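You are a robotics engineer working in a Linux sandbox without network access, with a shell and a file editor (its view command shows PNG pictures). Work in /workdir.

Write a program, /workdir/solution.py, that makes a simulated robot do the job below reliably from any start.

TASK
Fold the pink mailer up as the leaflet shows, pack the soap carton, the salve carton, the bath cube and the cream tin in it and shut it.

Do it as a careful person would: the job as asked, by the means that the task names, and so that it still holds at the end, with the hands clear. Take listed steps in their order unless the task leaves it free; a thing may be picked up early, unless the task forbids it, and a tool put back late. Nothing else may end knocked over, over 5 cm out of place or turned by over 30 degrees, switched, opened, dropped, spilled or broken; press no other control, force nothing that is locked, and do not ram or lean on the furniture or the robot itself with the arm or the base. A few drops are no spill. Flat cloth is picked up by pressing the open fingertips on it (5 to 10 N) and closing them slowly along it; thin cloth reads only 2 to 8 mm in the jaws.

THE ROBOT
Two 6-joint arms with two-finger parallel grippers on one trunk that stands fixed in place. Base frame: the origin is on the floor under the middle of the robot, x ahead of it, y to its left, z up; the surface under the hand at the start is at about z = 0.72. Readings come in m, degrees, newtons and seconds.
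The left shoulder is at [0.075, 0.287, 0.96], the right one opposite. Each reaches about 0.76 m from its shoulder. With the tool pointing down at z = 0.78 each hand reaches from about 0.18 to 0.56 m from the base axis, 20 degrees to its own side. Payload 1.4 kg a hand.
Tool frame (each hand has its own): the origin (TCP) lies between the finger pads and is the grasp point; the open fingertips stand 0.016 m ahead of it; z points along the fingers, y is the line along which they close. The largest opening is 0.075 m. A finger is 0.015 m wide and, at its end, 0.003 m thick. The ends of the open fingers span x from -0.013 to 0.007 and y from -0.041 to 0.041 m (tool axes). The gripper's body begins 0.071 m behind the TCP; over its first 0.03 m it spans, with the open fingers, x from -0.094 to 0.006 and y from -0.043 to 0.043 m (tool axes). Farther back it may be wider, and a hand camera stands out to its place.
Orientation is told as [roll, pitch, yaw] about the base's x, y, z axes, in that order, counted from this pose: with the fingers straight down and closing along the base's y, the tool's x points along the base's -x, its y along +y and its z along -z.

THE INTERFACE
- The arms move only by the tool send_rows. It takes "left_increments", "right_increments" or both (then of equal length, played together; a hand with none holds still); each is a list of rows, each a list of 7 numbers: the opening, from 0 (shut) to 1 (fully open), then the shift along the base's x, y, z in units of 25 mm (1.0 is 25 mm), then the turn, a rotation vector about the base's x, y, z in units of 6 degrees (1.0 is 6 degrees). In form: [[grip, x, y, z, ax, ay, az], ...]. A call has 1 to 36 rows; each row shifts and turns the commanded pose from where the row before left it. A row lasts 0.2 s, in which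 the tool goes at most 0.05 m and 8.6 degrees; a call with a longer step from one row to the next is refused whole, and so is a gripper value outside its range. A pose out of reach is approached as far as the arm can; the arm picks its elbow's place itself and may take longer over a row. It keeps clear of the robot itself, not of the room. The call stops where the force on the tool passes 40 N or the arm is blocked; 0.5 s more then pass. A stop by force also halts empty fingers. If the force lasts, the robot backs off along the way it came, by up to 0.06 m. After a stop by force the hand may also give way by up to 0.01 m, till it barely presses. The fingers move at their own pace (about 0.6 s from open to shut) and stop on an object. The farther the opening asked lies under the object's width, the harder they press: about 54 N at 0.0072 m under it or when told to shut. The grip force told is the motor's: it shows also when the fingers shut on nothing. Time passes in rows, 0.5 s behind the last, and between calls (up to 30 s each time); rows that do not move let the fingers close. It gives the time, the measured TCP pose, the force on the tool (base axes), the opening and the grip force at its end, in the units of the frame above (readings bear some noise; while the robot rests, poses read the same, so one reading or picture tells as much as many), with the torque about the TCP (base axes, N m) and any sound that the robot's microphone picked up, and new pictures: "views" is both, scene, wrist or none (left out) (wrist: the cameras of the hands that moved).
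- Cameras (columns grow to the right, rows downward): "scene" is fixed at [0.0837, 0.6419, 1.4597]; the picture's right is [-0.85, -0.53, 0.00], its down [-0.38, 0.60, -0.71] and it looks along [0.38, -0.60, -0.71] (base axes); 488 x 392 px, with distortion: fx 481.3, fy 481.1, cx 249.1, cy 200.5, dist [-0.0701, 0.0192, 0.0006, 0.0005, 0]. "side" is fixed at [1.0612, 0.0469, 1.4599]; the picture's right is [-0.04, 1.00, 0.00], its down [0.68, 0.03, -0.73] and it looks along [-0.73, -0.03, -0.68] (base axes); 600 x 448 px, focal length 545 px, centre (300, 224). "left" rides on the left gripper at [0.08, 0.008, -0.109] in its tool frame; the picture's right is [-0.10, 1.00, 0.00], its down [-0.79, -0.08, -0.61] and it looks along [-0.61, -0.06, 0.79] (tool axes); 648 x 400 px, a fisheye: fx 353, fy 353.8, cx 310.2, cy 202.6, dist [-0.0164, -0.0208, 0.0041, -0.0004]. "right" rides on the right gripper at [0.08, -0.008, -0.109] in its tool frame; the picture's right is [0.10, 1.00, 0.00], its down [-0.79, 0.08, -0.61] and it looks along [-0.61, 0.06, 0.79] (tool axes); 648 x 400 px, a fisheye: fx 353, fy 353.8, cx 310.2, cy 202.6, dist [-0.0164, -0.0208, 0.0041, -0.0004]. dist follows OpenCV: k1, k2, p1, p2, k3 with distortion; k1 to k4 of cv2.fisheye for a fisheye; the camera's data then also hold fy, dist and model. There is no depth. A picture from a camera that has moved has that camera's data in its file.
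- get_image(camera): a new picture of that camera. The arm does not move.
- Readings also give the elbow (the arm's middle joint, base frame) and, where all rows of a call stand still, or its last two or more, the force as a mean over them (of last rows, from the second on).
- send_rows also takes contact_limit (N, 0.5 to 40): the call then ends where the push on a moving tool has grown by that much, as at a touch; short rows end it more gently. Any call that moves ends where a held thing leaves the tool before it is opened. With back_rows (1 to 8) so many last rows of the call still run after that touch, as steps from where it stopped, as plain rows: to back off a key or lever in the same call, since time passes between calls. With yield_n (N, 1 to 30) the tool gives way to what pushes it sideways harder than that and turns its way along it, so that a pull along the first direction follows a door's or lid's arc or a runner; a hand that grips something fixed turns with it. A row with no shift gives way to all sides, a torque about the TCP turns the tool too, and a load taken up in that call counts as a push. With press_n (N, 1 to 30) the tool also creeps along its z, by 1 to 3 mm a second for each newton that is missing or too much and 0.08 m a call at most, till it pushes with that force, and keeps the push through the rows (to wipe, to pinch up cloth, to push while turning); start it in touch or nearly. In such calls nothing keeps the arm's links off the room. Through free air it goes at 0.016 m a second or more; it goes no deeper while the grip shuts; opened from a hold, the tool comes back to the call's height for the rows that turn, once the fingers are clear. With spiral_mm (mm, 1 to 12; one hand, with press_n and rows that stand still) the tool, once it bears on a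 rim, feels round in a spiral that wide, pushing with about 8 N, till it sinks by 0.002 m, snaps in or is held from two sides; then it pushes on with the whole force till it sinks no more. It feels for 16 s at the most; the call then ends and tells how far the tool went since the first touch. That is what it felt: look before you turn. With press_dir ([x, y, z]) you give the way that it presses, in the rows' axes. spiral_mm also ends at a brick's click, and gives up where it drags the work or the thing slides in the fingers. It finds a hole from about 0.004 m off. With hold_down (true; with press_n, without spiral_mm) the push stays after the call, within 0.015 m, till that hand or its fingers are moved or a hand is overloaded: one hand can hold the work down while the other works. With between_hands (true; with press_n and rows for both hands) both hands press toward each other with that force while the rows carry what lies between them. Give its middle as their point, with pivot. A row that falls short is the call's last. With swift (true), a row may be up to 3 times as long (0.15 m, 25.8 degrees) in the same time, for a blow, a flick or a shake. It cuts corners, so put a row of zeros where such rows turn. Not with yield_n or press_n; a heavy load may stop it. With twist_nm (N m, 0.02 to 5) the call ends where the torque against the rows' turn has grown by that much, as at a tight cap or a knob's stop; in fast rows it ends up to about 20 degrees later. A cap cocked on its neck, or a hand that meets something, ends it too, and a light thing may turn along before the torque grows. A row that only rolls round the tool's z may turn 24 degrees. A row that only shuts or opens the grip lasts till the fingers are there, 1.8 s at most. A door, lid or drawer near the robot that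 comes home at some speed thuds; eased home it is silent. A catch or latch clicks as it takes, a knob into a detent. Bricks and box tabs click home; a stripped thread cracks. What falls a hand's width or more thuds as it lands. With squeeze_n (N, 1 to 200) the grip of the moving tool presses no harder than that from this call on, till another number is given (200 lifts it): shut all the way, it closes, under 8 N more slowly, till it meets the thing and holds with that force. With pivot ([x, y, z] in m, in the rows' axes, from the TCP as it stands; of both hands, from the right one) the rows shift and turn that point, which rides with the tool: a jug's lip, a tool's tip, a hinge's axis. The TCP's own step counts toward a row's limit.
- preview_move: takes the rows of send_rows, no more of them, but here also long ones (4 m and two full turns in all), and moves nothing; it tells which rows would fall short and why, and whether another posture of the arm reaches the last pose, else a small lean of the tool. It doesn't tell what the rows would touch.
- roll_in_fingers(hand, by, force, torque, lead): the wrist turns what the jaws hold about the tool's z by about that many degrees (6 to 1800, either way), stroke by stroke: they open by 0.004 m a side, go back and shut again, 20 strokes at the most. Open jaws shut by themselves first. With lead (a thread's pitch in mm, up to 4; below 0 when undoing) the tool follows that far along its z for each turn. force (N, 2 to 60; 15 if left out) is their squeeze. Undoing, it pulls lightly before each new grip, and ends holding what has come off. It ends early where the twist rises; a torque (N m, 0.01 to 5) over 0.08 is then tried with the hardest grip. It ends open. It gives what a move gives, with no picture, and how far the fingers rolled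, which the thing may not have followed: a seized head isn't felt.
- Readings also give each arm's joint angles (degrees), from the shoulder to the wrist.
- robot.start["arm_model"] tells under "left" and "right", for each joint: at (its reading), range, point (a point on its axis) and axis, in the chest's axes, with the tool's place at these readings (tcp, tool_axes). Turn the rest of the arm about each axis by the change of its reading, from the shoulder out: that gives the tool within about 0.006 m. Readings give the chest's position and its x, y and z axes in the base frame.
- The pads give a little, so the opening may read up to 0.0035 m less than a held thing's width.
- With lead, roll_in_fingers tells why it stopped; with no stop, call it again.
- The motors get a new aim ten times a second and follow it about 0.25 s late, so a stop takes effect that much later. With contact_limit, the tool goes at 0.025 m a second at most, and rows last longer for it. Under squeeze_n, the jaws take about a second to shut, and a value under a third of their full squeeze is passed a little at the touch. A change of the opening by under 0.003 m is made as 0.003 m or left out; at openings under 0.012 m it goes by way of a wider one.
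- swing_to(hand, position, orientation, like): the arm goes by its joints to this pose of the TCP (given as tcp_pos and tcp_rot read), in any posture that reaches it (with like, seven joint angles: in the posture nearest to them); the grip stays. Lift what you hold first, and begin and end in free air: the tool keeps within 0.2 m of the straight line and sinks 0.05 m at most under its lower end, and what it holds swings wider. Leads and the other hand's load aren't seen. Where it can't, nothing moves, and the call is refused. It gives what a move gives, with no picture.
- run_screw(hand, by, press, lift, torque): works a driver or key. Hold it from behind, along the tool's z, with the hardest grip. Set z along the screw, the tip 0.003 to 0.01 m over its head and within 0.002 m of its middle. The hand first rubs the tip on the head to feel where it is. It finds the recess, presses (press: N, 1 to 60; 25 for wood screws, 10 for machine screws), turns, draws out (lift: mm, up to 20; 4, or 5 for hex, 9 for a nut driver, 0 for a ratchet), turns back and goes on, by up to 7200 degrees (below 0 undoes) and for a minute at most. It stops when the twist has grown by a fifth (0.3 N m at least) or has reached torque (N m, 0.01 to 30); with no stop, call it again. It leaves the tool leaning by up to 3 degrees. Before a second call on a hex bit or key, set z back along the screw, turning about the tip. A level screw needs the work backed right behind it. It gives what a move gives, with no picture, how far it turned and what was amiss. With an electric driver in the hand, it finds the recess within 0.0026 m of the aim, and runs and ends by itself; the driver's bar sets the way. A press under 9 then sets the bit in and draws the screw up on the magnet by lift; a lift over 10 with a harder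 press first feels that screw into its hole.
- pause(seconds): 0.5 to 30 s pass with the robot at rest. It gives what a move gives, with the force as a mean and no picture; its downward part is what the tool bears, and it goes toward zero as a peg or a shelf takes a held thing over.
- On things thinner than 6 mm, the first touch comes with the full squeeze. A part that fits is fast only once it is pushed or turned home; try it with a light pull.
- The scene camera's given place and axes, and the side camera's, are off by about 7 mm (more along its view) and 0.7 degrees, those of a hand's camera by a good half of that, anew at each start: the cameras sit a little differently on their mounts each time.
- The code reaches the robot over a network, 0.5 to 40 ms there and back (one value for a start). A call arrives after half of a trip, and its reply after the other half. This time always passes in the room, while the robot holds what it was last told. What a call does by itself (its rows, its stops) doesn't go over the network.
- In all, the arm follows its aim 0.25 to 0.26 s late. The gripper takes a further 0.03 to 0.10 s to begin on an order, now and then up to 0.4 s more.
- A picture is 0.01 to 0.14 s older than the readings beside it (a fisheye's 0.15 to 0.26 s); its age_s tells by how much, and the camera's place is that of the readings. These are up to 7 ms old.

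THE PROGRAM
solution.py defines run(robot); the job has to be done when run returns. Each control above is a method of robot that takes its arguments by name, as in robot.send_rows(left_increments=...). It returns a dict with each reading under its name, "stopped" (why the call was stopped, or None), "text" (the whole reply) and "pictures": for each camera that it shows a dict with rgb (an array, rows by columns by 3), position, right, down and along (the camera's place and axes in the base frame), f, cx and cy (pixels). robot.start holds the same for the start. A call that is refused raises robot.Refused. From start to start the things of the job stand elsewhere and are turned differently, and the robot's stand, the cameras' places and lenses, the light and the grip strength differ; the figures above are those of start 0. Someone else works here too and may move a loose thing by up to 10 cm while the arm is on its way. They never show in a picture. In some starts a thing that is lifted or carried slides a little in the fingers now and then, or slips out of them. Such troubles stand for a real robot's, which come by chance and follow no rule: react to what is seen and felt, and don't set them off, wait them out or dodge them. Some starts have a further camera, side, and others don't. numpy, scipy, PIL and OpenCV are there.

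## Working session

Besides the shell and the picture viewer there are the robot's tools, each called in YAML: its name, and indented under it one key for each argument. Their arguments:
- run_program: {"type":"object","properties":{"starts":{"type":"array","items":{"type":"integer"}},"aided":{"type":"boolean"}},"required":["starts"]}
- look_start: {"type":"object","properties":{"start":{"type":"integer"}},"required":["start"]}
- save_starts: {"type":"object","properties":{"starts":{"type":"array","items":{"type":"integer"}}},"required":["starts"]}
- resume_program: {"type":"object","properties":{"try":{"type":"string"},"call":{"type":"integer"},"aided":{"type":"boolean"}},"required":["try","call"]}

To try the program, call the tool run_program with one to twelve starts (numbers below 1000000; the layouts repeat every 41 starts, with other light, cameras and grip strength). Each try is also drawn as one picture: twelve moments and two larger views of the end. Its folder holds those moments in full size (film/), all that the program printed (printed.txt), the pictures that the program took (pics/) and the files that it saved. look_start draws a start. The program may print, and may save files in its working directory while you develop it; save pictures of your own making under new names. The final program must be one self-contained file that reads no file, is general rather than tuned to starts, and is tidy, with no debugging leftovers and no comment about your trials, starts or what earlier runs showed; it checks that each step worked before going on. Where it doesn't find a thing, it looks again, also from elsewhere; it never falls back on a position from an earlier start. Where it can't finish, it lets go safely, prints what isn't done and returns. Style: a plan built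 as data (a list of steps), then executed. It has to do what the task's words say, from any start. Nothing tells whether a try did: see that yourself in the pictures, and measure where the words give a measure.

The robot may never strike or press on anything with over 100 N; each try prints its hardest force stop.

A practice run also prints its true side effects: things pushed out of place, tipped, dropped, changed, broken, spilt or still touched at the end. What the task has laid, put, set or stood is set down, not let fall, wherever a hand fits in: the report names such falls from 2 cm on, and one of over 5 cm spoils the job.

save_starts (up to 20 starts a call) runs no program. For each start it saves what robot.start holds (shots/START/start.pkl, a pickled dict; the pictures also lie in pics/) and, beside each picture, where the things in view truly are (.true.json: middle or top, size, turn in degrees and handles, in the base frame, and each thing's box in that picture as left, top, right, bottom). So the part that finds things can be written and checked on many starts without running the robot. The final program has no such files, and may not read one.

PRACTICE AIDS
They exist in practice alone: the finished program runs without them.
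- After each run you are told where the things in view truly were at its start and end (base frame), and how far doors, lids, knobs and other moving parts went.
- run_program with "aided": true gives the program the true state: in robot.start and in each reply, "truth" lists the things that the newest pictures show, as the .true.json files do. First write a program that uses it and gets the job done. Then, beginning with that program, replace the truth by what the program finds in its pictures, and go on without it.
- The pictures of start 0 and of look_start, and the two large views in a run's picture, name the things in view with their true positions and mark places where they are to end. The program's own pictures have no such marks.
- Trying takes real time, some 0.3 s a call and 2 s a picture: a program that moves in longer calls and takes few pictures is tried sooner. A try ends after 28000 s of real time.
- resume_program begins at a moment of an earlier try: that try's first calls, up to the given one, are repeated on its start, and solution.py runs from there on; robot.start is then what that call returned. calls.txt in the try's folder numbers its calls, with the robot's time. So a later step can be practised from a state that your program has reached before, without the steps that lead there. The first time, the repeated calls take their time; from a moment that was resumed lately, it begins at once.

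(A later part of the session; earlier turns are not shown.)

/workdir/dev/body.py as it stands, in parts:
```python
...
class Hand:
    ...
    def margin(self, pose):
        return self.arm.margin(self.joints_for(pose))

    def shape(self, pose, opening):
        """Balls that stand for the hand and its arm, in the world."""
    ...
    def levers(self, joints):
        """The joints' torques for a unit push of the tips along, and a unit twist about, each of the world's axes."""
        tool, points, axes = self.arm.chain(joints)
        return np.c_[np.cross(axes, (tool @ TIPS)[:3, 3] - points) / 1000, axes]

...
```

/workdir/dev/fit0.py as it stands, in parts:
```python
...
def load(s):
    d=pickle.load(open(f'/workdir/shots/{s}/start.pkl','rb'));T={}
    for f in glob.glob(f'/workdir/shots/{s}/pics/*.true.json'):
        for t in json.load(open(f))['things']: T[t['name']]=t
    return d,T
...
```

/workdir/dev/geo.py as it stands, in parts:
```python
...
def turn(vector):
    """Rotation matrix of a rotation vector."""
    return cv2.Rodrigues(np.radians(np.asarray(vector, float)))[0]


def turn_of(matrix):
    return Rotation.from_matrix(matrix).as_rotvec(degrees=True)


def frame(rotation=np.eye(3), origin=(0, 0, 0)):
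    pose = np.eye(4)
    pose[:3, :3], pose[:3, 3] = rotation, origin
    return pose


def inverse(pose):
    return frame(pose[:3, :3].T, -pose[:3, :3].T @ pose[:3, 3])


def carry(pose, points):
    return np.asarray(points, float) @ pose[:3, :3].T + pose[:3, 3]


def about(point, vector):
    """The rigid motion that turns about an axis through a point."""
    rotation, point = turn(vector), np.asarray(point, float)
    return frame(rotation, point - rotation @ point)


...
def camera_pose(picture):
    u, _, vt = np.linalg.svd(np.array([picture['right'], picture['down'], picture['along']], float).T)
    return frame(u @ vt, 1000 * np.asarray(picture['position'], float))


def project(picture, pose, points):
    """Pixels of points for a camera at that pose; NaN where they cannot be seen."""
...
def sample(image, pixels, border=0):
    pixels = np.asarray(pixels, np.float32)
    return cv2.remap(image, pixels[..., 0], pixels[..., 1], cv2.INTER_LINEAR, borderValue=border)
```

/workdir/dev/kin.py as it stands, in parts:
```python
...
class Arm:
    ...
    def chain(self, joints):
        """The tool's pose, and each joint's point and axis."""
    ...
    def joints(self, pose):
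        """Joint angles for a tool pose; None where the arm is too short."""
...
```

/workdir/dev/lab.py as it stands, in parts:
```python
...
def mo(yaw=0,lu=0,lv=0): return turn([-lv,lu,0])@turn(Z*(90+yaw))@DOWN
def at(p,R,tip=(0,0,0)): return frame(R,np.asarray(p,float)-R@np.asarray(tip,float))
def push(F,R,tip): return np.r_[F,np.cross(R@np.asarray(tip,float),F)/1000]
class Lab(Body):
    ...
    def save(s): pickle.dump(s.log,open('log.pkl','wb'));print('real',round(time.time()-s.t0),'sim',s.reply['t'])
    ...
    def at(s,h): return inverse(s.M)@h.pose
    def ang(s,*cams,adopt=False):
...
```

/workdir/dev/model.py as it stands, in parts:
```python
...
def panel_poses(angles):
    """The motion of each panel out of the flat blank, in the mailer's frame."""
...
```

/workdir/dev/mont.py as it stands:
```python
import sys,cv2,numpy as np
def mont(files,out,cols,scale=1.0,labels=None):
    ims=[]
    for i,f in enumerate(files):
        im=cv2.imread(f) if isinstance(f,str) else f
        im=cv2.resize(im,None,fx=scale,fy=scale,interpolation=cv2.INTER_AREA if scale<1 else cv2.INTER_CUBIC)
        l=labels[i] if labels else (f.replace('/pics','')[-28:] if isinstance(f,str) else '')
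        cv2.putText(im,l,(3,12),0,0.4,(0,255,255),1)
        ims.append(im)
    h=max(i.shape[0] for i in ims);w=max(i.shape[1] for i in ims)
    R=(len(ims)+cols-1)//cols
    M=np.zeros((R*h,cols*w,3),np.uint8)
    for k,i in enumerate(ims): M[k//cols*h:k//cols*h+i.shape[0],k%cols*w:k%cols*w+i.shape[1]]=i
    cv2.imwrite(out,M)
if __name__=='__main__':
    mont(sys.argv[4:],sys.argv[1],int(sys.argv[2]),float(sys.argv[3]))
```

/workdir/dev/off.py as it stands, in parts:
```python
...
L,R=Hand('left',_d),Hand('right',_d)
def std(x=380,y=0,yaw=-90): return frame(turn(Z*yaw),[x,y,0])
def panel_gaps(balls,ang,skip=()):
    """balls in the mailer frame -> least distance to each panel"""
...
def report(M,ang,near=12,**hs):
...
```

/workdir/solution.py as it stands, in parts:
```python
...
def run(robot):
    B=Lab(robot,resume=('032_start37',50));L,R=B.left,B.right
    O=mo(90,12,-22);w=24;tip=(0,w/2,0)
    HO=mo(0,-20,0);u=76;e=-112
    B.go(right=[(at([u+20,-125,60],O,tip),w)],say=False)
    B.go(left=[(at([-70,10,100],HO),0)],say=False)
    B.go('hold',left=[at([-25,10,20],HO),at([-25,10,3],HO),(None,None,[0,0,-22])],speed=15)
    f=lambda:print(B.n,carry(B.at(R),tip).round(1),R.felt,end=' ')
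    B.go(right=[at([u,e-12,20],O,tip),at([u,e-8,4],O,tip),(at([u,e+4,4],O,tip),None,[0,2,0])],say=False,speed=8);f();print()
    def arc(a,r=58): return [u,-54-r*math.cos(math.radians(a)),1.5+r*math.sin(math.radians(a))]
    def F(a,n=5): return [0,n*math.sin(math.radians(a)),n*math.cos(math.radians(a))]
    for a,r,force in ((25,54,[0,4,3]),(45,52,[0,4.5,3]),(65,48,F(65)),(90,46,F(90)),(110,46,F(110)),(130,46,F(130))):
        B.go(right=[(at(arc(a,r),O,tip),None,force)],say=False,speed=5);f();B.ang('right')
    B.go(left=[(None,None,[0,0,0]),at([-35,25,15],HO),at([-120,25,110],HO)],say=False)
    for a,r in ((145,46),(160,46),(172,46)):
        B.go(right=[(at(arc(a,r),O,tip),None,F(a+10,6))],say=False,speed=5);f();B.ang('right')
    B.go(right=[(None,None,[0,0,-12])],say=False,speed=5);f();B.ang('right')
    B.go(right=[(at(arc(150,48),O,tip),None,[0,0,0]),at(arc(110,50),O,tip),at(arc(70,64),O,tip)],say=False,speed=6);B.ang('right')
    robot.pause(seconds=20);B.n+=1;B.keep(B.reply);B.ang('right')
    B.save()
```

View /tmp/a.png

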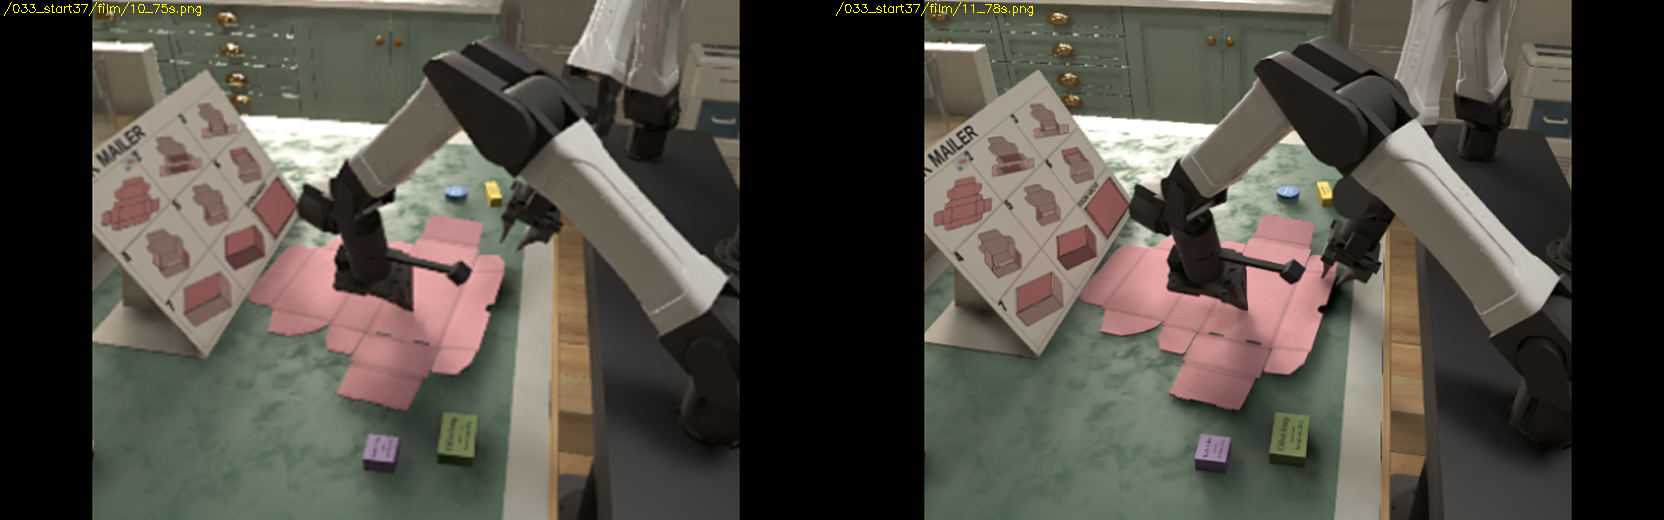

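```bash
cd /workdir; sed -i 's/O=mo(90,12,-22);w=24/O=mo(90,12,-22);w=36/; s/at(\[u,e-8,4\],O,tip),(at(\[u,e+4,4\],O,tip)/at([u,e-8,7],O,tip),(at([u,e+3,7],O,tip)/' solution.py
```

```text
(no output)
```

resume_program:
  try: "032_start37"
  call: 50
  aided: true

```text
start 37: the program ran to its end; ended at 119 s after 29 calls; force stops 0; side effects: none; picture: runs/034_start37/film.png
truly, at the start (base frame, m): pink mailer middle [0.366, -0.018, 0.721], turned -85.0 degrees; soap carton middle [0.311, 0.261, 0.73], turned -88.0 degrees; pink mailer inside top [0.37, -0.017, 0.723], turned -85.0 degrees; salve carton middle [0.319, -0.34, 0.73], turned -75.0 degrees; bath cube middle [0.396, 0.298, 0.731], turned -88.0 degrees; cream tin middle [0.391, -0.326, 0.729], turned -92.0 degrees; pink mailer left outer wall middle [0.354, 0.109, 0.721], turned to -0.0 degrees (shut 90.0, open 0.0); pink mailer left wall top middle [0.351, 0.141, 0.721], turned to 0.0 degrees (shut 90.0, open 0.0); pink mailer left front ear middle [0.274, 0.092, 0.721], turned to -0.0 degrees (shut 90.0, open 0.0); pink mailer right inner wall middle [0.384, -0.209, 0.721], turned to 0.0 degrees (shut 90.0, open 0.0); pink mailer right wall top middle [0.381, -0.177, 0.721], turned to 0.0 degrees (shut 90.0, open 0.0); pink mailer left inner wall middle [0.348, 0.173, 0.721], turned to 0.0 degrees (shut 90.0, open 0.0); pink mailer right front ear middle [0.296, -0.144, 0.721], turned to -0.0 degrees (shut 90.0, open 0.0); pink mailer right outer wall middle [0.378, -0.145, 0.721], turned to -0.0 degrees (shut 90.0, open 0.0); pink mailer left back ear middle [0.436, 0.108, 0.721], turned to 0.0 degrees (shut 90.0, open 0.0); pink mailer front wall middle [0.284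, -0.026, 0.721], turned to 0.0 degrees (shut 90.0, open 0.0)
truly, at the end (base frame, m): pink mailer middle [0.406, -0.001, 0.722], turned -95.0 degrees; soap carton middle [0.311, 0.261, 0.73], turned -88.0 degrees; pink mailer inside top [0.41, -0.002, 0.723], turned -95.0 degrees; salve carton middle [0.319, -0.34, 0.73], turned -75.0 degrees; bath cube middle [0.396, 0.298, 0.731], turned -88.0 degrees; cream tin middle [0.391, -0.326, 0.729], turned -92.0 degrees; pink mailer right front ear middle [0.334, -0.113, 0.749], turned to -12.3 degrees (shut 90.0, open 0.0); pink mailer front wall middle [0.35, 0.004, 0.75], turned to 85.6 degrees (shut 90.0, open 0.0); pink mailer right outer wall middle [0.394, -0.128, 0.723], turned to 2.7 degrees (shut 90.0, open 0.0); pink mailer left outer wall middle [0.418, 0.125, 0.722], turned to 0.0 degrees (shut 90.0, open 0.0); pink mailer left front ear middle [0.356, 0.122, 0.749], turned to -12.3 degrees (shut 90.0, open 0.0); pink mailer left wall top middle [0.421, 0.158, 0.722], turned to 0.8 degrees (shut 90.0, open 0.0); pink mailer right wall top middle [0.391, -0.161, 0.724], turned to 0.9 degrees (shut 90.0, open 0.0); pink mailer left back ear middle [0.498, 0.109, 0.722], turned to 1.1 degrees (shut 90.0, open 0.0); pink mailer left inner wall middle [0.424, 0.189, 0.722], turned to 0.6 degrees (shut 90.0, open 0.0); pink mailer right inner wall middle [0.388, -0.191, 0.732], turned to 11.3 degrees (shut 90.0, open 0.0)
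truly, parts that move: pink mailer left outer wall turns from 90 (shut) to 0 (open) degrees: -0 at the start, -0 to 0.6 on the way, 0 at the end; pink mailer left wall top turns from 90 (shut) to 0 (open) degrees: 0 at the start, 0 to 0.8 on the way, 0.8 at the end; pink mailer left front ear turns from 90 (shut) to 0 (open) degrees: -0 at the start, -28.4 to 1 on the way, -12.3 at the end; pink mailer right inner wall turns from 90 (shut) to 0 (open) degrees: 0 at the start, 0 to 11.3 on the way, 11.3 at the end; pink mailer right wall top turns from 90 (shut) to 0 (open) degrees: 0 at the start, 0 to 1 on the way, 0.9 at the end; pink mailer left inner wall turns from 90 (shut) to 0 (open) degrees: 0 at the start, 0 to 0.6 on the way, 0.6 at the end; pink mailer right front ear turns from 90 (shut) to 0 (open) degrees: -0 at the start, -28.4 to -0 on the way, -12.3 at the end; pink mailer right outer wall turns from 90 (shut) to 0 (open) degrees: -0 at the start, -0 to 4.3 on the way, 2.7 at the end
53 hold l [-28.8   6.1  -2.1] off [-3.8 -3.9 -5.1] F [-0.8 -0.5 24. ] w 0.0
54 [  77.6 -108.6    6.1] [-3.6 -1.1  1.9] 
55 [  76.4 -100.7   25.7] [-3.   2.6 -4.4]     56 at [ 0.1 -1. ] 0 z0.721 t0 {'front': 31.3, 'Router': 4.3, 'Lback ear': 1.1, 'Lfront ear': 1.0, 'Rwall top': 1.0, 'Rinner': 11.3}
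57 [ 77.8 -87.4  39.9] [-4.4  0.1 -3.9]     58 at [0.9 1.1] 1 z0.721 t0 {'front': 48.5, 'Router': 4.3, 'Lback ear': 1.1, 'Lfront ear': 1.0, 'Rinner': 11.3}
59 [ 77.5 -73.3  45.7] [-7.5 -1.5 -0.4]     60 at [0.9 1.1] 1 z0.721 t0 {'Rfront ear': -2.6, 'front': 64.0, 'Router': 4.1, 'Lfront ear': 1.0, 'Lback ear': 1.1, 'Rinner': 11.3}
61 [ 76.8 -50.7  48.4] [-6.4 -1.4  1.6]     62 at [0.9 1.1] 1 z0.721 t0 {'Rfront ear': -1.1, 'front': 90.9, 'Router': 2.7, 'Lfront ear': 1.0, 'Lback ear': 1.1, 'Rinner': 11.3}
63 [ 76.9 -34.   45.4] [-5.3 -0.8  2. ]     64 at [0.9 1.1] 1 z0.721 t0 {'Rfront ear': -2.5, 'front': 112.6, 'Router': 2.6, 'Lfront ear': 1.0, 'Lback ear': 1.1, 'Rinner': 11.3}
65 [ 77.  -20.6  36.4] [-4.4 -1.8  3.8]     66 at [0.9 1.1] 1 z0.721 t0 {'front': 133.3, 'Rfront ear': -3.5, 'Router': 2.6, 'Lback ear': 1.1, 'Rinner': 11.3}
68 [ 76.3 -14.4  32.6] [-5.6 -2.2 10.6]     69 at [0.5 4.1] 1 z0.721 t0 {'Rfront ear': -5.8, 'Router': 2.6, 'front': 139.5, 'Lfront ear': -4.9, 'Rinner': 11.3}
70 [ 76.7 -12.9  29.3] [-6.  -2.4 17.8]     71 at [0.5 4.1] 1 z0.721 t0 {'Rfront ear': -13.1, 'Router': 2.6, 'front': 143.8, 'Lfront ear': -13.0, 'Rinner': 11.3}
72 [ 76.5 -11.7  27.1] [-6.9 -2.2 21.5]     73 at [0.5 4.1] 1 z0.721 t0 {'Rfront ear': -21.0, 'Router': 2.6, 'front': 147.0, 'Lfront ear': -21.0, 'Rinner': 11.3}
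74 [ 77.4 -11.2  24.8] [-6.4 -1.3 27.1]     75 at [0.5 4.1] 1 z0.721 t0 {'Rfront ear': -28.4, 'Router': 2.6, 'front': 149.9, 'Lfront ear': -28.4, 'Rinner': 11.3}
    77 at [1.5 4.2] 2 z0.722 t0 {'Rfront ear': -12.3, 'front': 85.6, 'Router': 2.7, 'Lfront ear': -12.3, 'Lback ear': 1.1, 'Rinner': 11.3}
    79 at [1.5 4.2] 2 z0.722 t0 {'Rfront ear': -12.3, 'front': 85.6, 'Router': 2.7, 'Lfront ear': -12.3, 'Lback ear': 1.1, 'Rinner': 11.3}
real 92 sim 98.1
```

```bash
cd /workdir/dev; cat > /tmp/t.py <<'E'
from off import *
for x in (380,410):
  M=std(x)
  for lv in (-25,-35,-45):
    print(x,lv,[report(M,{'front':85,'wingR':max(0,a*1.3)},near=-5,right=(at([72,172,3],turn([0,-a,0])@mo(0,0,lv),(0,35,0)),68)) for a in (-2,15,30,40)])
E
python3 - < /tmp/t.py
```

```text
380 -25 ['r m54 z20 bar288 ', 'r m38 z20 bar287 ', 'r m11 z17 bar287 ', 'r unreachable']
380 -35 ['r m65 z16 bar259 ', 'r m58 z17 bar264 ', 'r m43 z14 bar265 ', 'r m29 z11 bar264 ']
380 -45 ['r m68 z13 bar231 ', 'r m57 z13 bar235 ', 'r m44 z10 bar235 ', 'r m36 z8 bar234 ']
410 -25 ['r m41 z20 bar308 ', 'r m21 z20 bar311 ', 'r unreachable', 'r unreachable']
410 -35 ['r m59 z16 bar279 ', 'r m46 z17 bar283 ', 'r m29 z14 bar283 ', 'r m7 z11 bar281 ']
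410 -45 ['r m64 z13 bar250 ', 'r m58 z13 bar253 ', 'r m45 z10 bar254 ', 'r m37 z8 bar253 ']
```

```bash
cd /workdir/dev; cat > /tmp/t.py <<'E'
from off import *
M=std(400)
def hand(phi,om,sg,lid=5): return panel_poses({'back':phi,'lid':lid,'wingR':om})['wingR']@at([117,172,1.5],turn(Z*sg)@mo(0,90,0))
for phi in (0,25,50,75,100,120,140):
    print('phi',phi,'sigma -60..75')
    for om in (20,40,60,80):
        o=[]
        for sg in range(-60,76,15):
            T=hand(phi,om,sg);m=R.margin(M@T)
            if m<0: o.append('     .     ');continue
            s=R.shape(M@T,4);b=np.c_[carry(inverse(M),s[:,:3]),s[:,3]]
            g=panel_gaps(b,{'front':85,'back':phi,'lid':5,'wingR':om,'innerR':12},skip=('wingR',));n=min(g,key=g.get)
            body=np.r_[s[:-20],s[-7:]]
            bar=(np.linalg.norm(np.maximum(np.maximum(np.array([-200,-450,120])-body[:,:3],body[:,:3]-[110,450,180]),0),axis=1)-body[:,3]).min()
            o.append(f'm{m:2.0f} {min(g[n],bar):3.0f}{n[:3] if g[n]<bar else "bar"} ')
        print('  ',om,''.join(o))
E
python3 - < /tmp/t.py
```

```text
phi 0 sigma -60..75
   20      .     m13 -14out m35  -5inn m24   3inn      .          .          .          .          .          .     
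   40 m11 -20out m33   8out m51  25lid m43  27lid m 6  28lid      .          .          .          .          .     
   60 m25 -12out m51  24lid m68  25lid m52  27lid      .          .          .          .          .          .     
   80 m38  -7out m66  24lid m66  25lid m39  27lid      .          .          .          .          .          .     
phi 25 sigma -60..75
   20      .          .     m 2 -18inn m24  -2inn m19  29lid      .          .          .          .          .     
   40      .          .     m21  13inn m45  27lid m41  28lid m35  27lid      .          .          .          .     
   60      .     m 7   1out m36  25lid m63  27lid m65  28lid m42  27lid      .          .          .          .     
   80      .     m20  10out m50  24fro m69  27lid m64  28lid m35  27lid      .          .          .          .     
phi 50 sigma -60..75
   20      .          .          .          .     m20  27inn m24  27lid m32  26lid      .          .          .     
   40      .          .          .     m12  16inn m44  28lid m45  27lid m50  25lid m25  24lid      .          .     
   60      .          .          .     m20  14fro m46  28lid m62  27lid m64  25lid m34  23tuc      .          .     
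   80      .          .          .     m31  -1fro m50  28lid m66  27lid m59  25lid m31  20tuc      .          .     
phi 75 sigma -60..75
   20      .          .          .          .     m10  17inn m26  27lid m37  26lid m50  24lid m39   3tuc m20  -1tuc 
   40      .          .          .          .     m 1  15inn m35  27lid m48  25lid m63  24lid m50   2tuc m25  -1tuc 
   60      .          .          .          .          .     m28  27lid m42  25lid m60  23tuc m54   2tuc m28  -1tuc 
   80      .          .          .          .     m 5  18fro m32  27lid m45  25lid m62  20tuc m52   1tuc m27  -1tuc 
phi 100 sigma -60..75
   20      .          .          .          .          .     m13  27lid m29  26lid m36  24lid m47   3tuc m61  -1tuc 
   40      .          .          .          .          .          .     m17  25lid m27  24lid m41   2tuc m58  -1tuc 
   60      .          .          .          .          .          .     m 7  25lid m24  23tuc m39   2tuc m57  -1tuc 
   80      .          .          .          .          .          .     m12  25lid m28  20tuc m42   1tuc m58  -1tuc 
phi 120 sigma -60..75
   20      .          .          .          .          .          .          .     m12  24lid m20   3tuc m32  -1tuc 
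   40      .          .          .          .          .          .          .          .     m16   2tuc m30  -1tuc 
   60      .          .          .          .          .          .          .          .     m17   2tuc m30  -1tuc 
   80      .          .          .          .          .          .          .          .     m21   1tuc m32  -1tuc 
phi 140 sigma -60..75
   20      .          .          .          .          .          .          .          .          .     m15  -1tuc 
   40      .          .          .          .          .          .          .          .          .     m14  -1fro 
   60      .          .          .          .          .          .          .          .          .     m12  -1tuc 
   80      .          .          .          .          .          .          .          .          .     m16  -1tuc 
```

```bash
cd /workdir; cat >> dev/lab.py <<'E'
def flip(B,h,edge,out,O0,span,roll,F=28,lift=4,N=12,say=True):
    """edge: point on the card's edge; out: outward direction; O0: upright hand closing along out; span: anchor to edge"""
    out=np.asarray(out,float);s=np.sign(O0[:,1]@out);ax=np.cross(out,Z);x=6*np.sign(round(-O0[2,0],2))
    I=lambda w:(x,-s*w/2,0);U=lambda w:(x,s*w/2,0);n=h.name
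    p=np.asarray(edge,float)-span*out+[0,0,3];w=span+5;O=turn(ax*-math.degrees(3/w))@O0
    go=lambda path,**k:B.go(**{n:path},say=False,**k)
    f=lambda t:say and print(B.n,t,carry(B.at(h),I(h.width)).round(1),carry(B.at(h),U(h.width)).round(1),'w',round(h.width,1),B.reply[n+'_grasp_force'],end=' ')
    go([(at(p+[0,0,70],O,I(w)),w)])
    go([at(p+[0,0,12],O,I(w))]);go([at(p,O,I(w)),(None,None,push([0,0,-F],O,I(w))+push([0,0,-3],O,U(w)))],speed=4,wait=1);f('set')
    go([(at(p,O,I(span)),span-6,push([0,0,-F],O,I(span))+push([0,0,-2],O,U(span)))],wait=5,squeeze_n=N);f('grip')
    path=[]
    for a in (3,8,*np.linspace(14,roll,4)):
        O=turn(ax*a)@O0;path.append((at(p,O,I(span)),None,push([0,0,-F],O,I(span))+push([0,0,lift*min(1,a/8)],O,U(span))))
    go(path,wait=2);f('top')
    if say: B.ang(n)
    go([(None,min(75,span+14)),(at(p+4*out,O,I(span)),None,[0,0,0]),at(p+4*out+[0,0,60],O0,I(span))],squeeze_n=200)
E
cat > solution.py <<'E'
import sys; sys.path.insert(0,'/workdir/dev')
from lab import *
def run(robot):
    B=Lab(robot,resume=('034_start37',79));L,R=B.left,B.right
    B.ang('side',adopt=True)
    B.go(right=[at([120,-70,110],mo(60,12,-22)),at([130,60,110],mo(0,0,-38))],say=False)
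    flip(B,R,(136,174,0),X,mo(0,0,-38),58,32,F=24,lift=3,N=10);B.ang('right')
    HO=mo(-90,-22,0)
    B.go('hold',left=[(at([-70,10,100],HO),50),at([-45,10,20],HO),at([-45,10,3],HO),(None,None,[0,0,-20])],speed=15)
    def hand(phi,om,sg,lid=5,y=0): return panel_poses({'back':phi,'lid':lid,'wingR':om})['wingR']@at([119,172,1.5],turn(Z*sg)@mo(0,90,0),(0,y,0))
    O=hand(0,48,-20,0)[:3,:3];w=40;tip=(0,-w/2,0);print(O)
    f=lambda:print(B.n,B.at(R)[:3,3],R.felt,R.width,end=' ')
    B.go(right=[(at([150,172,40],O,tip),w),at([146,172,9],O,tip)],say=False,speed=10)
    B.go(right=[at([128,172,10],O,tip),at([118,172,18],O,tip)],say=False,speed=5);f();B.ang('right')
    B.go(right=[(hand(4,48,-20,2,0),4),(None,0)],say=False,speed=4,wait=5,squeeze_n=20);f();B.ang('right')
    for phi,om,sg in ((25,48,-10),(50,45,5),(75,40,20),(100,30,38)):
        B.go(right=[(hand(phi,om,sg),None,turn(X*phi)@[0,0,2.3])],say=False,speed=12);f();B.ang('right')
    B.go(right=[(hand(60,35,20),None,[0,0,0]),(None,30),hand(60,35,20)@frame(origin=(0,0,-45))],say=False,speed=12,squeeze_n=200);B.ang('side','right')
    B.save()
E
```

```text
(no output)
```

resume_program:
  try: "034_start37"
  call: 79
  aided: true

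```text
start 37: the program crashed; ended at 128 s after 5 calls; force stops 0; side effects: parcel lid is still touched; picture: runs/035_start37/film.png
truly, at the start (base frame, m): pink mailer middle [0.366, -0.018, 0.721], turned -85.0 degrees; soap carton middle [0.311, 0.261, 0.73], turned -88.0 degrees; pink mailer inside top [0.37, -0.017, 0.723], turned -85.0 degrees; salve carton middle [0.319, -0.34, 0.73], turned -75.0 degrees; bath cube middle [0.396, 0.298, 0.731], turned -88.0 degrees; cream tin middle [0.391, -0.326, 0.729], turned -92.0 degrees; pink mailer left outer wall middle [0.354, 0.109, 0.721], turned to -0.0 degrees (shut 90.0, open 0.0); pink mailer left wall top middle [0.351, 0.141, 0.721], turned to 0.0 degrees (shut 90.0, open 0.0); pink mailer left front ear middle [0.274, 0.092, 0.721], turned to -0.0 degrees (shut 90.0, open 0.0); pink mailer right inner wall middle [0.384, -0.209, 0.721], turned to 0.0 degrees (shut 90.0, open 0.0); pink mailer right wall top middle [0.381, -0.177, 0.721], turned to 0.0 degrees (shut 90.0, open 0.0); pink mailer left inner wall middle [0.348, 0.173, 0.721], turned to 0.0 degrees (shut 90.0, open 0.0); pink mailer right front ear middle [0.296, -0.144, 0.721], turned to -0.0 degrees (shut 90.0, open 0.0); pink mailer right outer wall middle [0.378, -0.145, 0.721], turned to -0.0 degrees (shut 90.0, open 0.0); pink mailer left back ear middle [0.436, 0.108, 0.721], turned to 0.0 degrees (shut 90.0, open 0.0); pink mailer front wall middle [0.284, -0.026, 0.721], turned to 0.0 degrees (shut 90.0, open 0.0)
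truly, at the end (base frame, m): pink mailer middle [0.406, -0.001, 0.722], turned -95.0 degrees; soap carton middle [0.311, 0.261, 0.73], turned -88.0 degrees; pink mailer inside top [0.41, -0.002, 0.723], turned -95.0 degrees; salve carton middle [0.319, -0.34, 0.73], turned -75.0 degrees; bath cube middle [0.396, 0.298, 0.731], turned -88.0 degrees; cream tin middle [0.391, -0.326, 0.729], turned -92.0 degrees; pink mailer right lid wing middle [0.56, -0.125, 0.722], turned to 0.1 degrees (shut 90.0, open 0.0); pink mailer right back ear middle [0.476, -0.127, 0.722], turned to 0.1 degrees (shut 90.0, open 0.0); pink mailer lid middle [0.57, -0.017, 0.721], turned to 0.0 degrees (shut 90.0, open 0.0); pink mailer left outer wall middle [0.418, 0.125, 0.722], turned to 0.0 degrees (shut 90.0, open 0.0); pink mailer left front ear middle [0.356, 0.122, 0.749], turned to -12.3 degrees (shut 90.0, open 0.0); pink mailer left wall top middle [0.421, 0.158, 0.722], turned to 0.8 degrees (shut 90.0, open 0.0); pink mailer tuck flap middle [0.647, -0.024, 0.722], turned to 0.1 degrees (shut 90.0, open 0.0); pink mailer back wall middle [0.489, -0.009, 0.722], turned to -0.0 degrees (shut 90.0, open 0.0); pink mailer left back ear middle [0.498, 0.109, 0.722], turned to 1.1 degrees (shut 90.0, open 0.0); pink mailer left inner wall middle [0.424, 0.189, 0.722], turned to 0.6 degrees (shut 90.0, open 0.0)
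truly, parts that move: pink mailer left outer wall turns from 90 (shut) to 0 (open) degrees: -0 at the start, -0 to 0.6 on the way, 0 at the end; pink mailer left wall top turns from 90 (shut) to 0 (open) degrees: 0 at the start, 0 to 0.8 on the way, 0.8 at the end; pink mailer left front ear turns from 90 (shut) to 0 (open) degrees: -0 at the start, -28.4 to 1 on the way, -12.3 at the end; pink mailer right inner wall turns from 90 (shut) to 0 (open) degrees: 0 at the start, 0 to 11.3 on the way, 11.3 at the end; pink mailer right wall top turns from 90 (shut) to 0 (open) degrees: 0 at the start, 0 to 1 on the way, 0.9 at the end; pink mailer left inner wall turns from 90 (shut) to 0 (open) degrees: 0 at the start, 0 to 0.6 on the way, 0.6 at the end; pink mailer right front ear turns from 90 (shut) to 0 (open) degrees: -0 at the start, -28.4 to -0 on the way, -12.3 at the end; pink mailer right outer wall turns from 90 (shut) to 0 (open) degrees: -0 at the start, -0 to 4.3 on the way, 2.7 at the end
    80 at [1.5 4.2] 2 z0.722 t0 {'Rfront ear': -12.3, 'front': 85.6, 'Router': 2.7, 'Lfront ear': -12.3, 'Lback ear': 1.1, 'Rinner': 11.3}
TROUBLE a move was stopped: stopped in row 11 (right hand): the arm was blocked (hand on something outside); the commanded pose is now the measured one
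real 15 sim 128.5
Traceback (most recent call last):
  File "solution.py", line 7, in run
    flip(B,R,(136,174,0),X,mo(0,0,-38),58,32,F=24,lift=3,N=10);B.ang('right')
    ~~~~^^^^^^^^^^^^^^^^^^^^^^^^^^^^^^^^^^^^^^^^^^^^^^^^^^^^^^
  File "/workdir/dev/lab.py", line 60, in flip
    go([at(p+[0,0,12],O,I(w))]);go([at(p,O,I(w)),(None,None,push([0,0,-F],O,I(w))+push([0,0,-3],O,U(w)))],speed=4,wait=1);f('set')
                                ~~^^^^^^^^^^^^^^^^^^^^^^^^^^^^^^^^^^^^^^^^^^^^^^^^^^^^^^^^^^^^^^^^^^^^^^^^^^^^^^^^^^^^^^^
  File "/workdir/dev/lab.py", line 57, in <lambda>
    go=lambda path,**k:B.go(**{n:path},say=False,**k)
                       ~~~~^^^^^^^^^^^^^^^^^^^^^^^^^^
  File "/workdir/dev/lab.py", line 37, in go
    try: r=s.move(paths,**k)
           ~~~~~~^^^^^^^^^^^
  File "/workdir/dev/body.py", line 187, in move
    raise Trouble(f'a move was stopped: {reply["stopped"]}')
body.Trouble: a move was stopped: stopped in row 11 (right hand): the arm was blocked (hand on something outside); the commanded pose is now the measured one
```

```bash
cd /workdir/dev; cat > /tmp/t.py <<'E'
from off import *
import glob
for run in ('026','030','032','034','035'):
    l=pickle.load(open(glob.glob(f'/workdir/runs/{run}*/log.pkl')[0],'rb'));best=(0,)
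    for i,r in enumerate(l):
        for n,h in r['hands'].items():
            T=h.arm.chain(h.joints)[0];d=np.linalg.norm((h.aim-T)[:3,3]);a=np.linalg.norm(turn_of(h.aim[:3,:3]@T[:3,:3].T))
            if d>best[0]: best=(round(d),round(a,1),i,n,h.arm.joints(h.aim)-h.joints)
    print(run,best)
r=l[-1];h=r['hands']['right'];print(h.felt,r['text'][-200:])
for F in (12,18,24,27):
    j=h.wanted;lead=np.degrees(h.levers(j)@np.r_[0,0,-F,0,0,0]/STIFFNESS);A=h.arm.chain(j+lead)[0];T=h.arm.chain(j)[0];print(F,lead,(A-T)[:3,3],np.linalg.norm(turn_of(A[:3,:3]@T[:3,:3].T)))
E
python3 - < /tmp/t.py
```

```text
026 (85, np.float64(6.5), 2, 'left', array([ 0.1,  7.8,  3.5, -7.9,  5.6, -2. ]))
030 (101, np.float64(13.3), 48, 'left', array([ 0.2,  8.2,  3.8, -2.4,  9.5, -1.5]))
032 (84, np.float64(11.3), 37, 'right', array([ 0.7,  8.9,  3.8, -5.4, -8.7,  0.8]))
034 (88, np.float64(12.7), 66, 'left', array([ 0.2,  7.2,  3.3, -1.5,  9.2, -1.5]))
035 (203, np.float64(34.2), 84, 'right', array([-0.4, 11.6,  5.3, 16.7, -0.7, -2.5]))
[-2.1 -2.2  3.4] , -0.0001, 0.0001], [0.0001, 1.0, 0.0], [-0.0001, 0.0, 1.0]]
stops so far: 1
stopped in row 11 (right hand): the arm was blocked (hand on something outside); the commanded pose is now the measured one
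12 [ 0.   4.6  2.7  7.1 -1.5 -0.1] [-65.5 -20.7 -59.7] 14.531083192258794
18 [ 0.   6.9  4.  10.7 -2.2 -0.1] [-101.   -32.   -83.2] 21.795193484483576
24 [ 0.   9.2  5.4 14.3 -2.9 -0.2] [-137.6  -43.9 -102.2] 29.05795419681744
27 [ 0.  10.4  6.  16.1 -3.3 -0.2] [-156.2  -49.9 -110. ] 32.68873424143235
```

```bash
cd /workdir/dev; cat > /tmp/t.py <<'E'
from fit0 import *
from mont import mont
ims=[];lab=[]
order=sorted(range(40),key=lambda s:load(s)[1]['pink mailer']['centre'][0])
for s in order:
    d,T=load(s);res=5
    Yg,Xg=np.meshgrid(np.arange(500,-500,-res),np.arange(900,100,-res));P=np.stack([Xg,Yg,0*Xg+720],-1)
    p=d['pictures']['scene'];im=sample(p['rgb'],project(p,camera_pose(p),P))
    for c in ('side','left','right'):
        if c in d['pictures']:
            p=d['pictures'][c];j=sample(p['rgb'],project(p,camera_pose(p),P));m=im.max(-1)==0;im[m]=j[m]
    im=im[...,::-1].copy()
    for x in (270,650): im[(900-x)//res,::3]=(0,255,255)
    ims.append(im);m=T['pink mailer'];lab.append(f"{s} {m['centre'][0]*1000:.0f} {m['centre'][1]*1000:.0f} {m['yaw']:.0f}")
mont(ims,'/tmp/a.png',8,1,lab)
E
python3 - < /tmp/t.py
```

```text
(no output)
```

View /tmp/a.png

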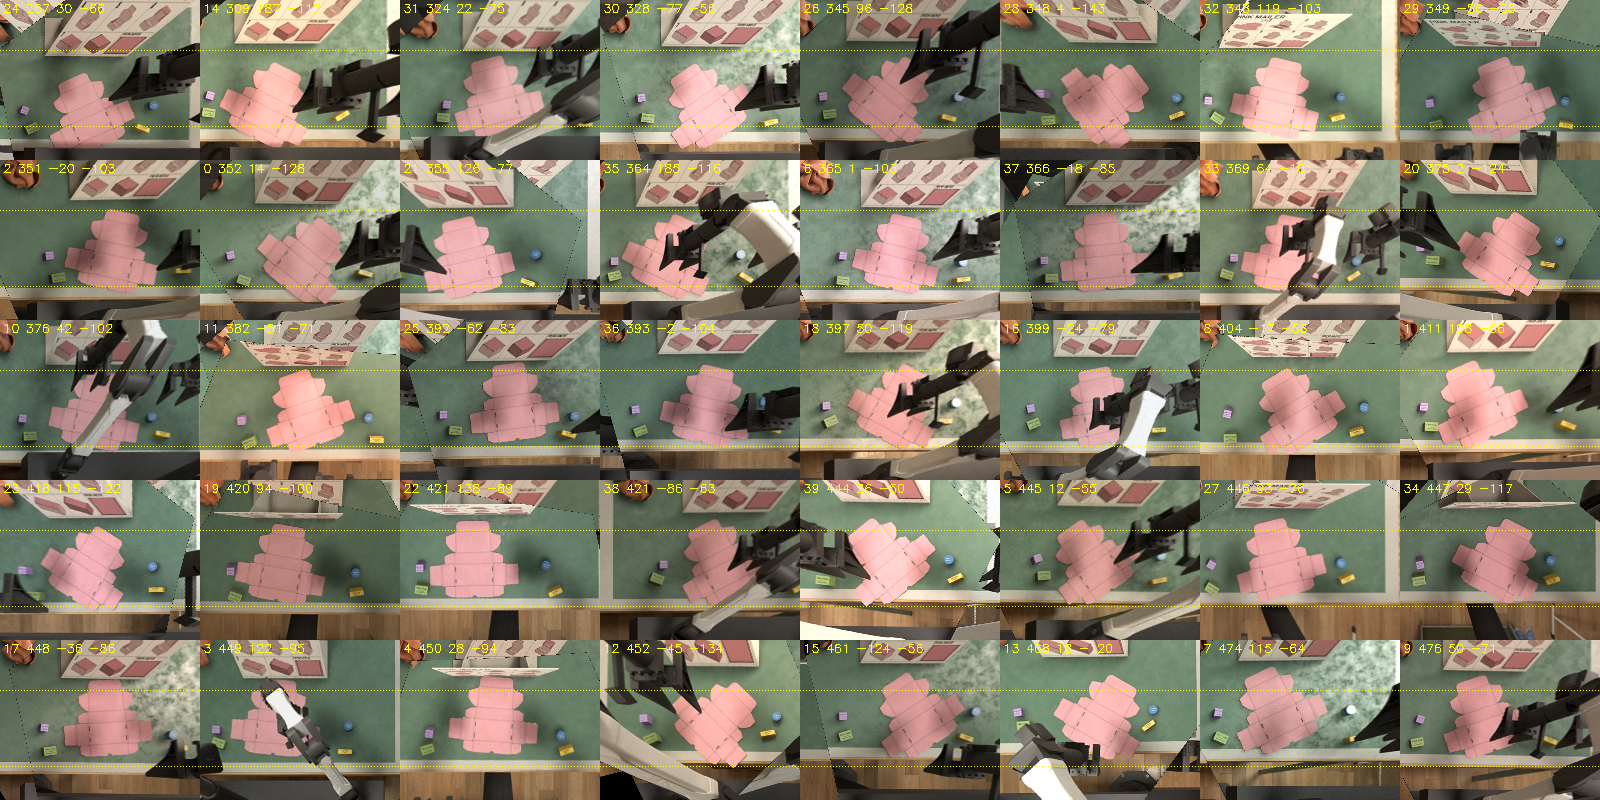

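```bash
cd /workdir; sed -i 's/mo(0,0,-38),58,32,F=24,lift=3,N=10/mo(0,0,-31),58,27,F=14,lift=2.5,N=7/; s/(136,174,0)/(136,170,0)/' solution.py
```

```text
(no output)
```

resume_program:
  try: "034_start37"
  call: 79
  aided: true

```text
start 37: the program ran to its end; ended at 160 s after 27 calls; force stops 0; side effects: parcel is still touched; picture: runs/036_start37/film.png
truly, at the start (base frame, m): pink mailer middle [0.366, -0.018, 0.721], turned -85.0 degrees; soap carton middle [0.311, 0.261, 0.73], turned -88.0 degrees; pink mailer inside top [0.37, -0.017, 0.723], turned -85.0 degrees; salve carton middle [0.319, -0.34, 0.73], turned -75.0 degrees; bath cube middle [0.396, 0.298, 0.731], turned -88.0 degrees; cream tin middle [0.391, -0.326, 0.729], turned -92.0 degrees; pink mailer left outer wall middle [0.354, 0.109, 0.721], turned to -0.0 degrees (shut 90.0, open 0.0); pink mailer left wall top middle [0.351, 0.141, 0.721], turned to 0.0 degrees (shut 90.0, open 0.0); pink mailer left front ear middle [0.274, 0.092, 0.721], turned to -0.0 degrees (shut 90.0, open 0.0); pink mailer right inner wall middle [0.384, -0.209, 0.721], turned to 0.0 degrees (shut 90.0, open 0.0); pink mailer right wall top middle [0.381, -0.177, 0.721], turned to 0.0 degrees (shut 90.0, open 0.0); pink mailer left inner wall middle [0.348, 0.173, 0.721], turned to 0.0 degrees (shut 90.0, open 0.0); pink mailer right front ear middle [0.296, -0.144, 0.721], turned to -0.0 degrees (shut 90.0, open 0.0); pink mailer right outer wall middle [0.378, -0.145, 0.721], turned to -0.0 degrees (shut 90.0, open 0.0); pink mailer left back ear middle [0.436, 0.108, 0.721], turned to 0.0 degrees (shut 90.0, open 0.0); pink mailer front wall middle [0.284, -0.026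, 0.721], turned to 0.0 degrees (shut 90.0, open 0.0)
truly, at the end (base frame, m): pink mailer middle [0.405, -0.001, 0.721], turned -95.0 degrees; soap carton middle [0.311, 0.261, 0.73], turned -88.0 degrees; pink mailer inside top [0.409, -0.002, 0.723], turned -95.0 degrees; salve carton middle [0.319, -0.34, 0.73], turned -75.0 degrees; bath cube middle [0.396, 0.298, 0.731], turned -88.0 degrees; cream tin middle [0.391, -0.326, 0.729], turned -92.0 degrees; pink mailer left outer wall middle [0.417, 0.126, 0.722], turned to 0.0 degrees (shut 90.0, open 0.0); pink mailer front wall middle [0.349, 0.004, 0.75], turned to 85.5 degrees (shut 90.0, open 0.0); pink mailer back wall middle [0.488, -0.009, 0.722], turned to 0.0 degrees (shut 90.0, open 0.0); pink mailer left front ear middle [0.355, 0.122, 0.749], turned to -12.3 degrees (shut 90.0, open 0.0); pink mailer left back ear middle [0.497, 0.11, 0.722], turned to 1.1 degrees (shut 90.0, open 0.0); pink mailer left wall top middle [0.42, 0.158, 0.722], turned to 0.8 degrees (shut 90.0, open 0.0); pink mailer left inner wall middle [0.423, 0.19, 0.722], turned to 0.6 degrees (shut 90.0, open 0.0); pink mailer right back ear middle [0.476, -0.127, 0.722], turned to 0.1 degrees (shut 90.0, open 0.0); pink mailer right inner wall middle [0.388, -0.191, 0.732], turned to 11.3 degrees (shut 90.0, open 0.0); pink mailer right wall top middle [0.391, -0.16, 0.725], turned to 0.9 degrees (shut 90.0, open 0.0)
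truly, parts that move: pink mailer left outer wall turns from 90 (shut) to 0 (open) degrees: -0 at the start, -0 to -0 on the way, 0 at the end; pink mailer left wall top turns from 90 (shut) to 0 (open) degrees: 0 at the start, 0 to 0.8 on the way, 0.8 at the end; pink mailer left front ear turns from 90 (shut) to 0 (open) degrees: -0 at the start, -12.3 to -0 on the way, -12.3 at the end; pink mailer right inner wall turns from 90 (shut) to 0 (open) degrees: 0 at the start, 0 to 11.3 on the way, 11.3 at the end; pink mailer right wall top turns from 90 (shut) to 0 (open) degrees: 0 at the start, 0 to 0.9 on the way, 0.9 at the end; pink mailer left inner wall turns from 90 (shut) to 0 (open) degrees: 0 at the start, 0 to 0.6 on the way, 0.6 at the end; pink mailer right front ear turns from 90 (shut) to 0 (open) degrees: -0 at the start, -12.3 to -0 on the way, -12.3 at the end; pink mailer right outer wall turns from 90 (shut) to 0 (open) degrees: -0 at the start, -0 to 2.8 on the way, 2.8 at the end
    80 at [1.5 4.2] 2 z0.722 t0 {'Rfront ear': -12.3, 'front': 85.6, 'Router': 2.7, 'Lfront ear': -12.3, 'Lback ear': 1.1, 'Rinner': 11.3}
84 set [ 81.3 164.2  -0.8] [143.8 164.7  -2.7] w 62.5 0.1 85 grip [ 79.5 163.8  -0.9] [140.3 164.5  -2.4] w 60.8 6.9 86 top [ 79.7 167.    1.8] [126.2 167.3  25.7] w 52.3 0.0     87 at [0. 0.] 0 z0.722 t0 {'Rlid wing': 2.6, 'Lfront ear': -12.3, 'Lback ear': 1.1}
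    89 at [ 0.1 -1. ] 0 z0.722 t0 {'Rlid wing': 2.6, 'Lfront ear': -12.3, 'Lback ear': 1.1}
90 hold l [-48.6   6.   -0.3] off [-3.6 -4.  -3.3] F [-0.5  1.3 22.1] w 49.7
[[-0.2 -0.7 -0.6]
 [-0.9  0.   0.3]
 [-0.3  0.7 -0.7]]
92 [103.5 170.3  28.6] [ 0.2 -0.2 -1.1] 40.300000000000004     93 at [ 0.1 -1. ] 0 z0.721 t0 {'Rlid wing': 2.4, 'front': 85.5, 'Lfront ear': -12.3, 'Lback ear': 1.1}
94 [110.3 166.4  31.7] [ 0.   0.4 -1.2] 0.0     95 at [ 0.1 -1. ] 0 z0.721 t0 {'Rlid wing': 2.4, 'front': 85.5, 'Lfront ear': -12.3, 'Lback ear': 1.1}
96 [102.6 147.7  85.5] [ 3.2 -0.5 -1.9] 0.0     97 at [ 0.1 -1. ] 0 z0.721 t0 {'front': 85.5, 'Rlid wing': 2.4, 'Lfront ear': -12.3, 'Lback ear': 1.1}
98 [103.2  99.7 109.2] [ 4.4  0.4 -1.5] 0.0     99 at [ 0.1 -1. ] 0 z0.721 t0 {'front': 85.5, 'Lfront ear': -12.3, 'Lback ear': 1.1, 'Rlid wing': 2.4, 'Router': 2.8}
100 [107.9  46.4 113.9] [ 2.7  0.7 -1.4] 0.0     101 at [ 0.1 -1. ] 0 z0.721 t0 {'front': 85.5, 'Lfront ear': -12.3, 'Lback ear': 1.1, 'Router': 2.8, 'Rinner': 11.3}
102 [114.2  -4.   99.2] [ 3.6  0.4 -1.7] 0.0     103 at [ 0.1 -1. ] 0 z0.721 t0 {'front': 85.5, 'Rfront ear': -12.3, 'Lfront ear': -12.3, 'Lback ear': 1.1, 'Router': 2.8, 'Rinner': 11.3}
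    106 at [ 0.1 -1. ] 0 z0.721 t0 {'front': 85.5, 'Lfront ear': -12.3, 'Lback ear': 1.1, 'Rinner': 11.3}
real 86 sim 160.1
```

```bash
cd /workdir; cat > solution.py <<'E'
import sys; sys.path.insert(0,'/workdir/dev')
from lab import *
def run(robot):
    B=Lab(robot,resume=('034_start37',79));L,R=B.left,B.right
    B.ang('side',adopt=True)
    T=lambda a:about((0,-54,0),X*a)
    def hand(phi,om,sg,lid=5,y=0,d=22): return panel_poses({'back':phi,'lid':lid,'wingR':om})['wingR']@at([87+d,172,1.5],turn(Z*sg)@mo(0,90,0),(0,y,0))
    f=lambda:print(B.n,B.at(R)[:3,3],R.felt,R.width,end=' ')
    W=lambda d:panel_poses({'front':85})['front']@at([-40,-54-d,1.5],mo(-90,0,-90))
    B.go(right=[at([120,-70,110],mo(60,12,-22)),(at([190,90,110],mo(0,35,-25)),74)],left=[(W(100),36),W(70)],say=False)
    B.go('pinch',left=[W(32),(None,0)],speed=12,wait=3)
    B.go('tip',left=[T(18)@W(32)],wait=1);B.ang('side')
    B.go(right=[T(15)@hand(0,40,-15,0,12,70)],say=False)
    B.go(right=[T(15)@hand(0,40,-15,0,12,20)],say=False,speed=10);f();B.ang('right')
    B.go(right=[(T(15)@hand(0,40,-15,0,0,20),4),(None,0)],say=False,speed=2,wait=5,squeeze_n=20);f();B.ang('right')
    B.go(left=[(T(15)@W(32),36),T(15)@W(80)],say=False,speed=12)
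    B.go(right=[hand(4,40,-22,0,0,20)],say=False,speed=8);f();B.ang('side')
    HO=mo(-90,-22,0)
    B.go('hold',left=[(at([-45,0,80],HO),40),at([-45,0,15],HO),at([-45,0,3],HO),(None,None,[0,0,-16])],speed=12)
    for phi,om,sg in ((25,40,-10),(50,40,5),(75,35,20),(100,25,38)):
        B.go(right=[(hand(phi,om,sg),None,turn(X*phi)@[0,0,2.3])],say=False,speed=12);f();B.ang('right')
    B.go(right=[(hand(60,30,20),None,[0,0,0]),(None,30),hand(60,30,20,d=70)],say=False,speed=12,squeeze_n=200);B.ang('side','right')
    B.save()
E
```

```text
(no output)
```

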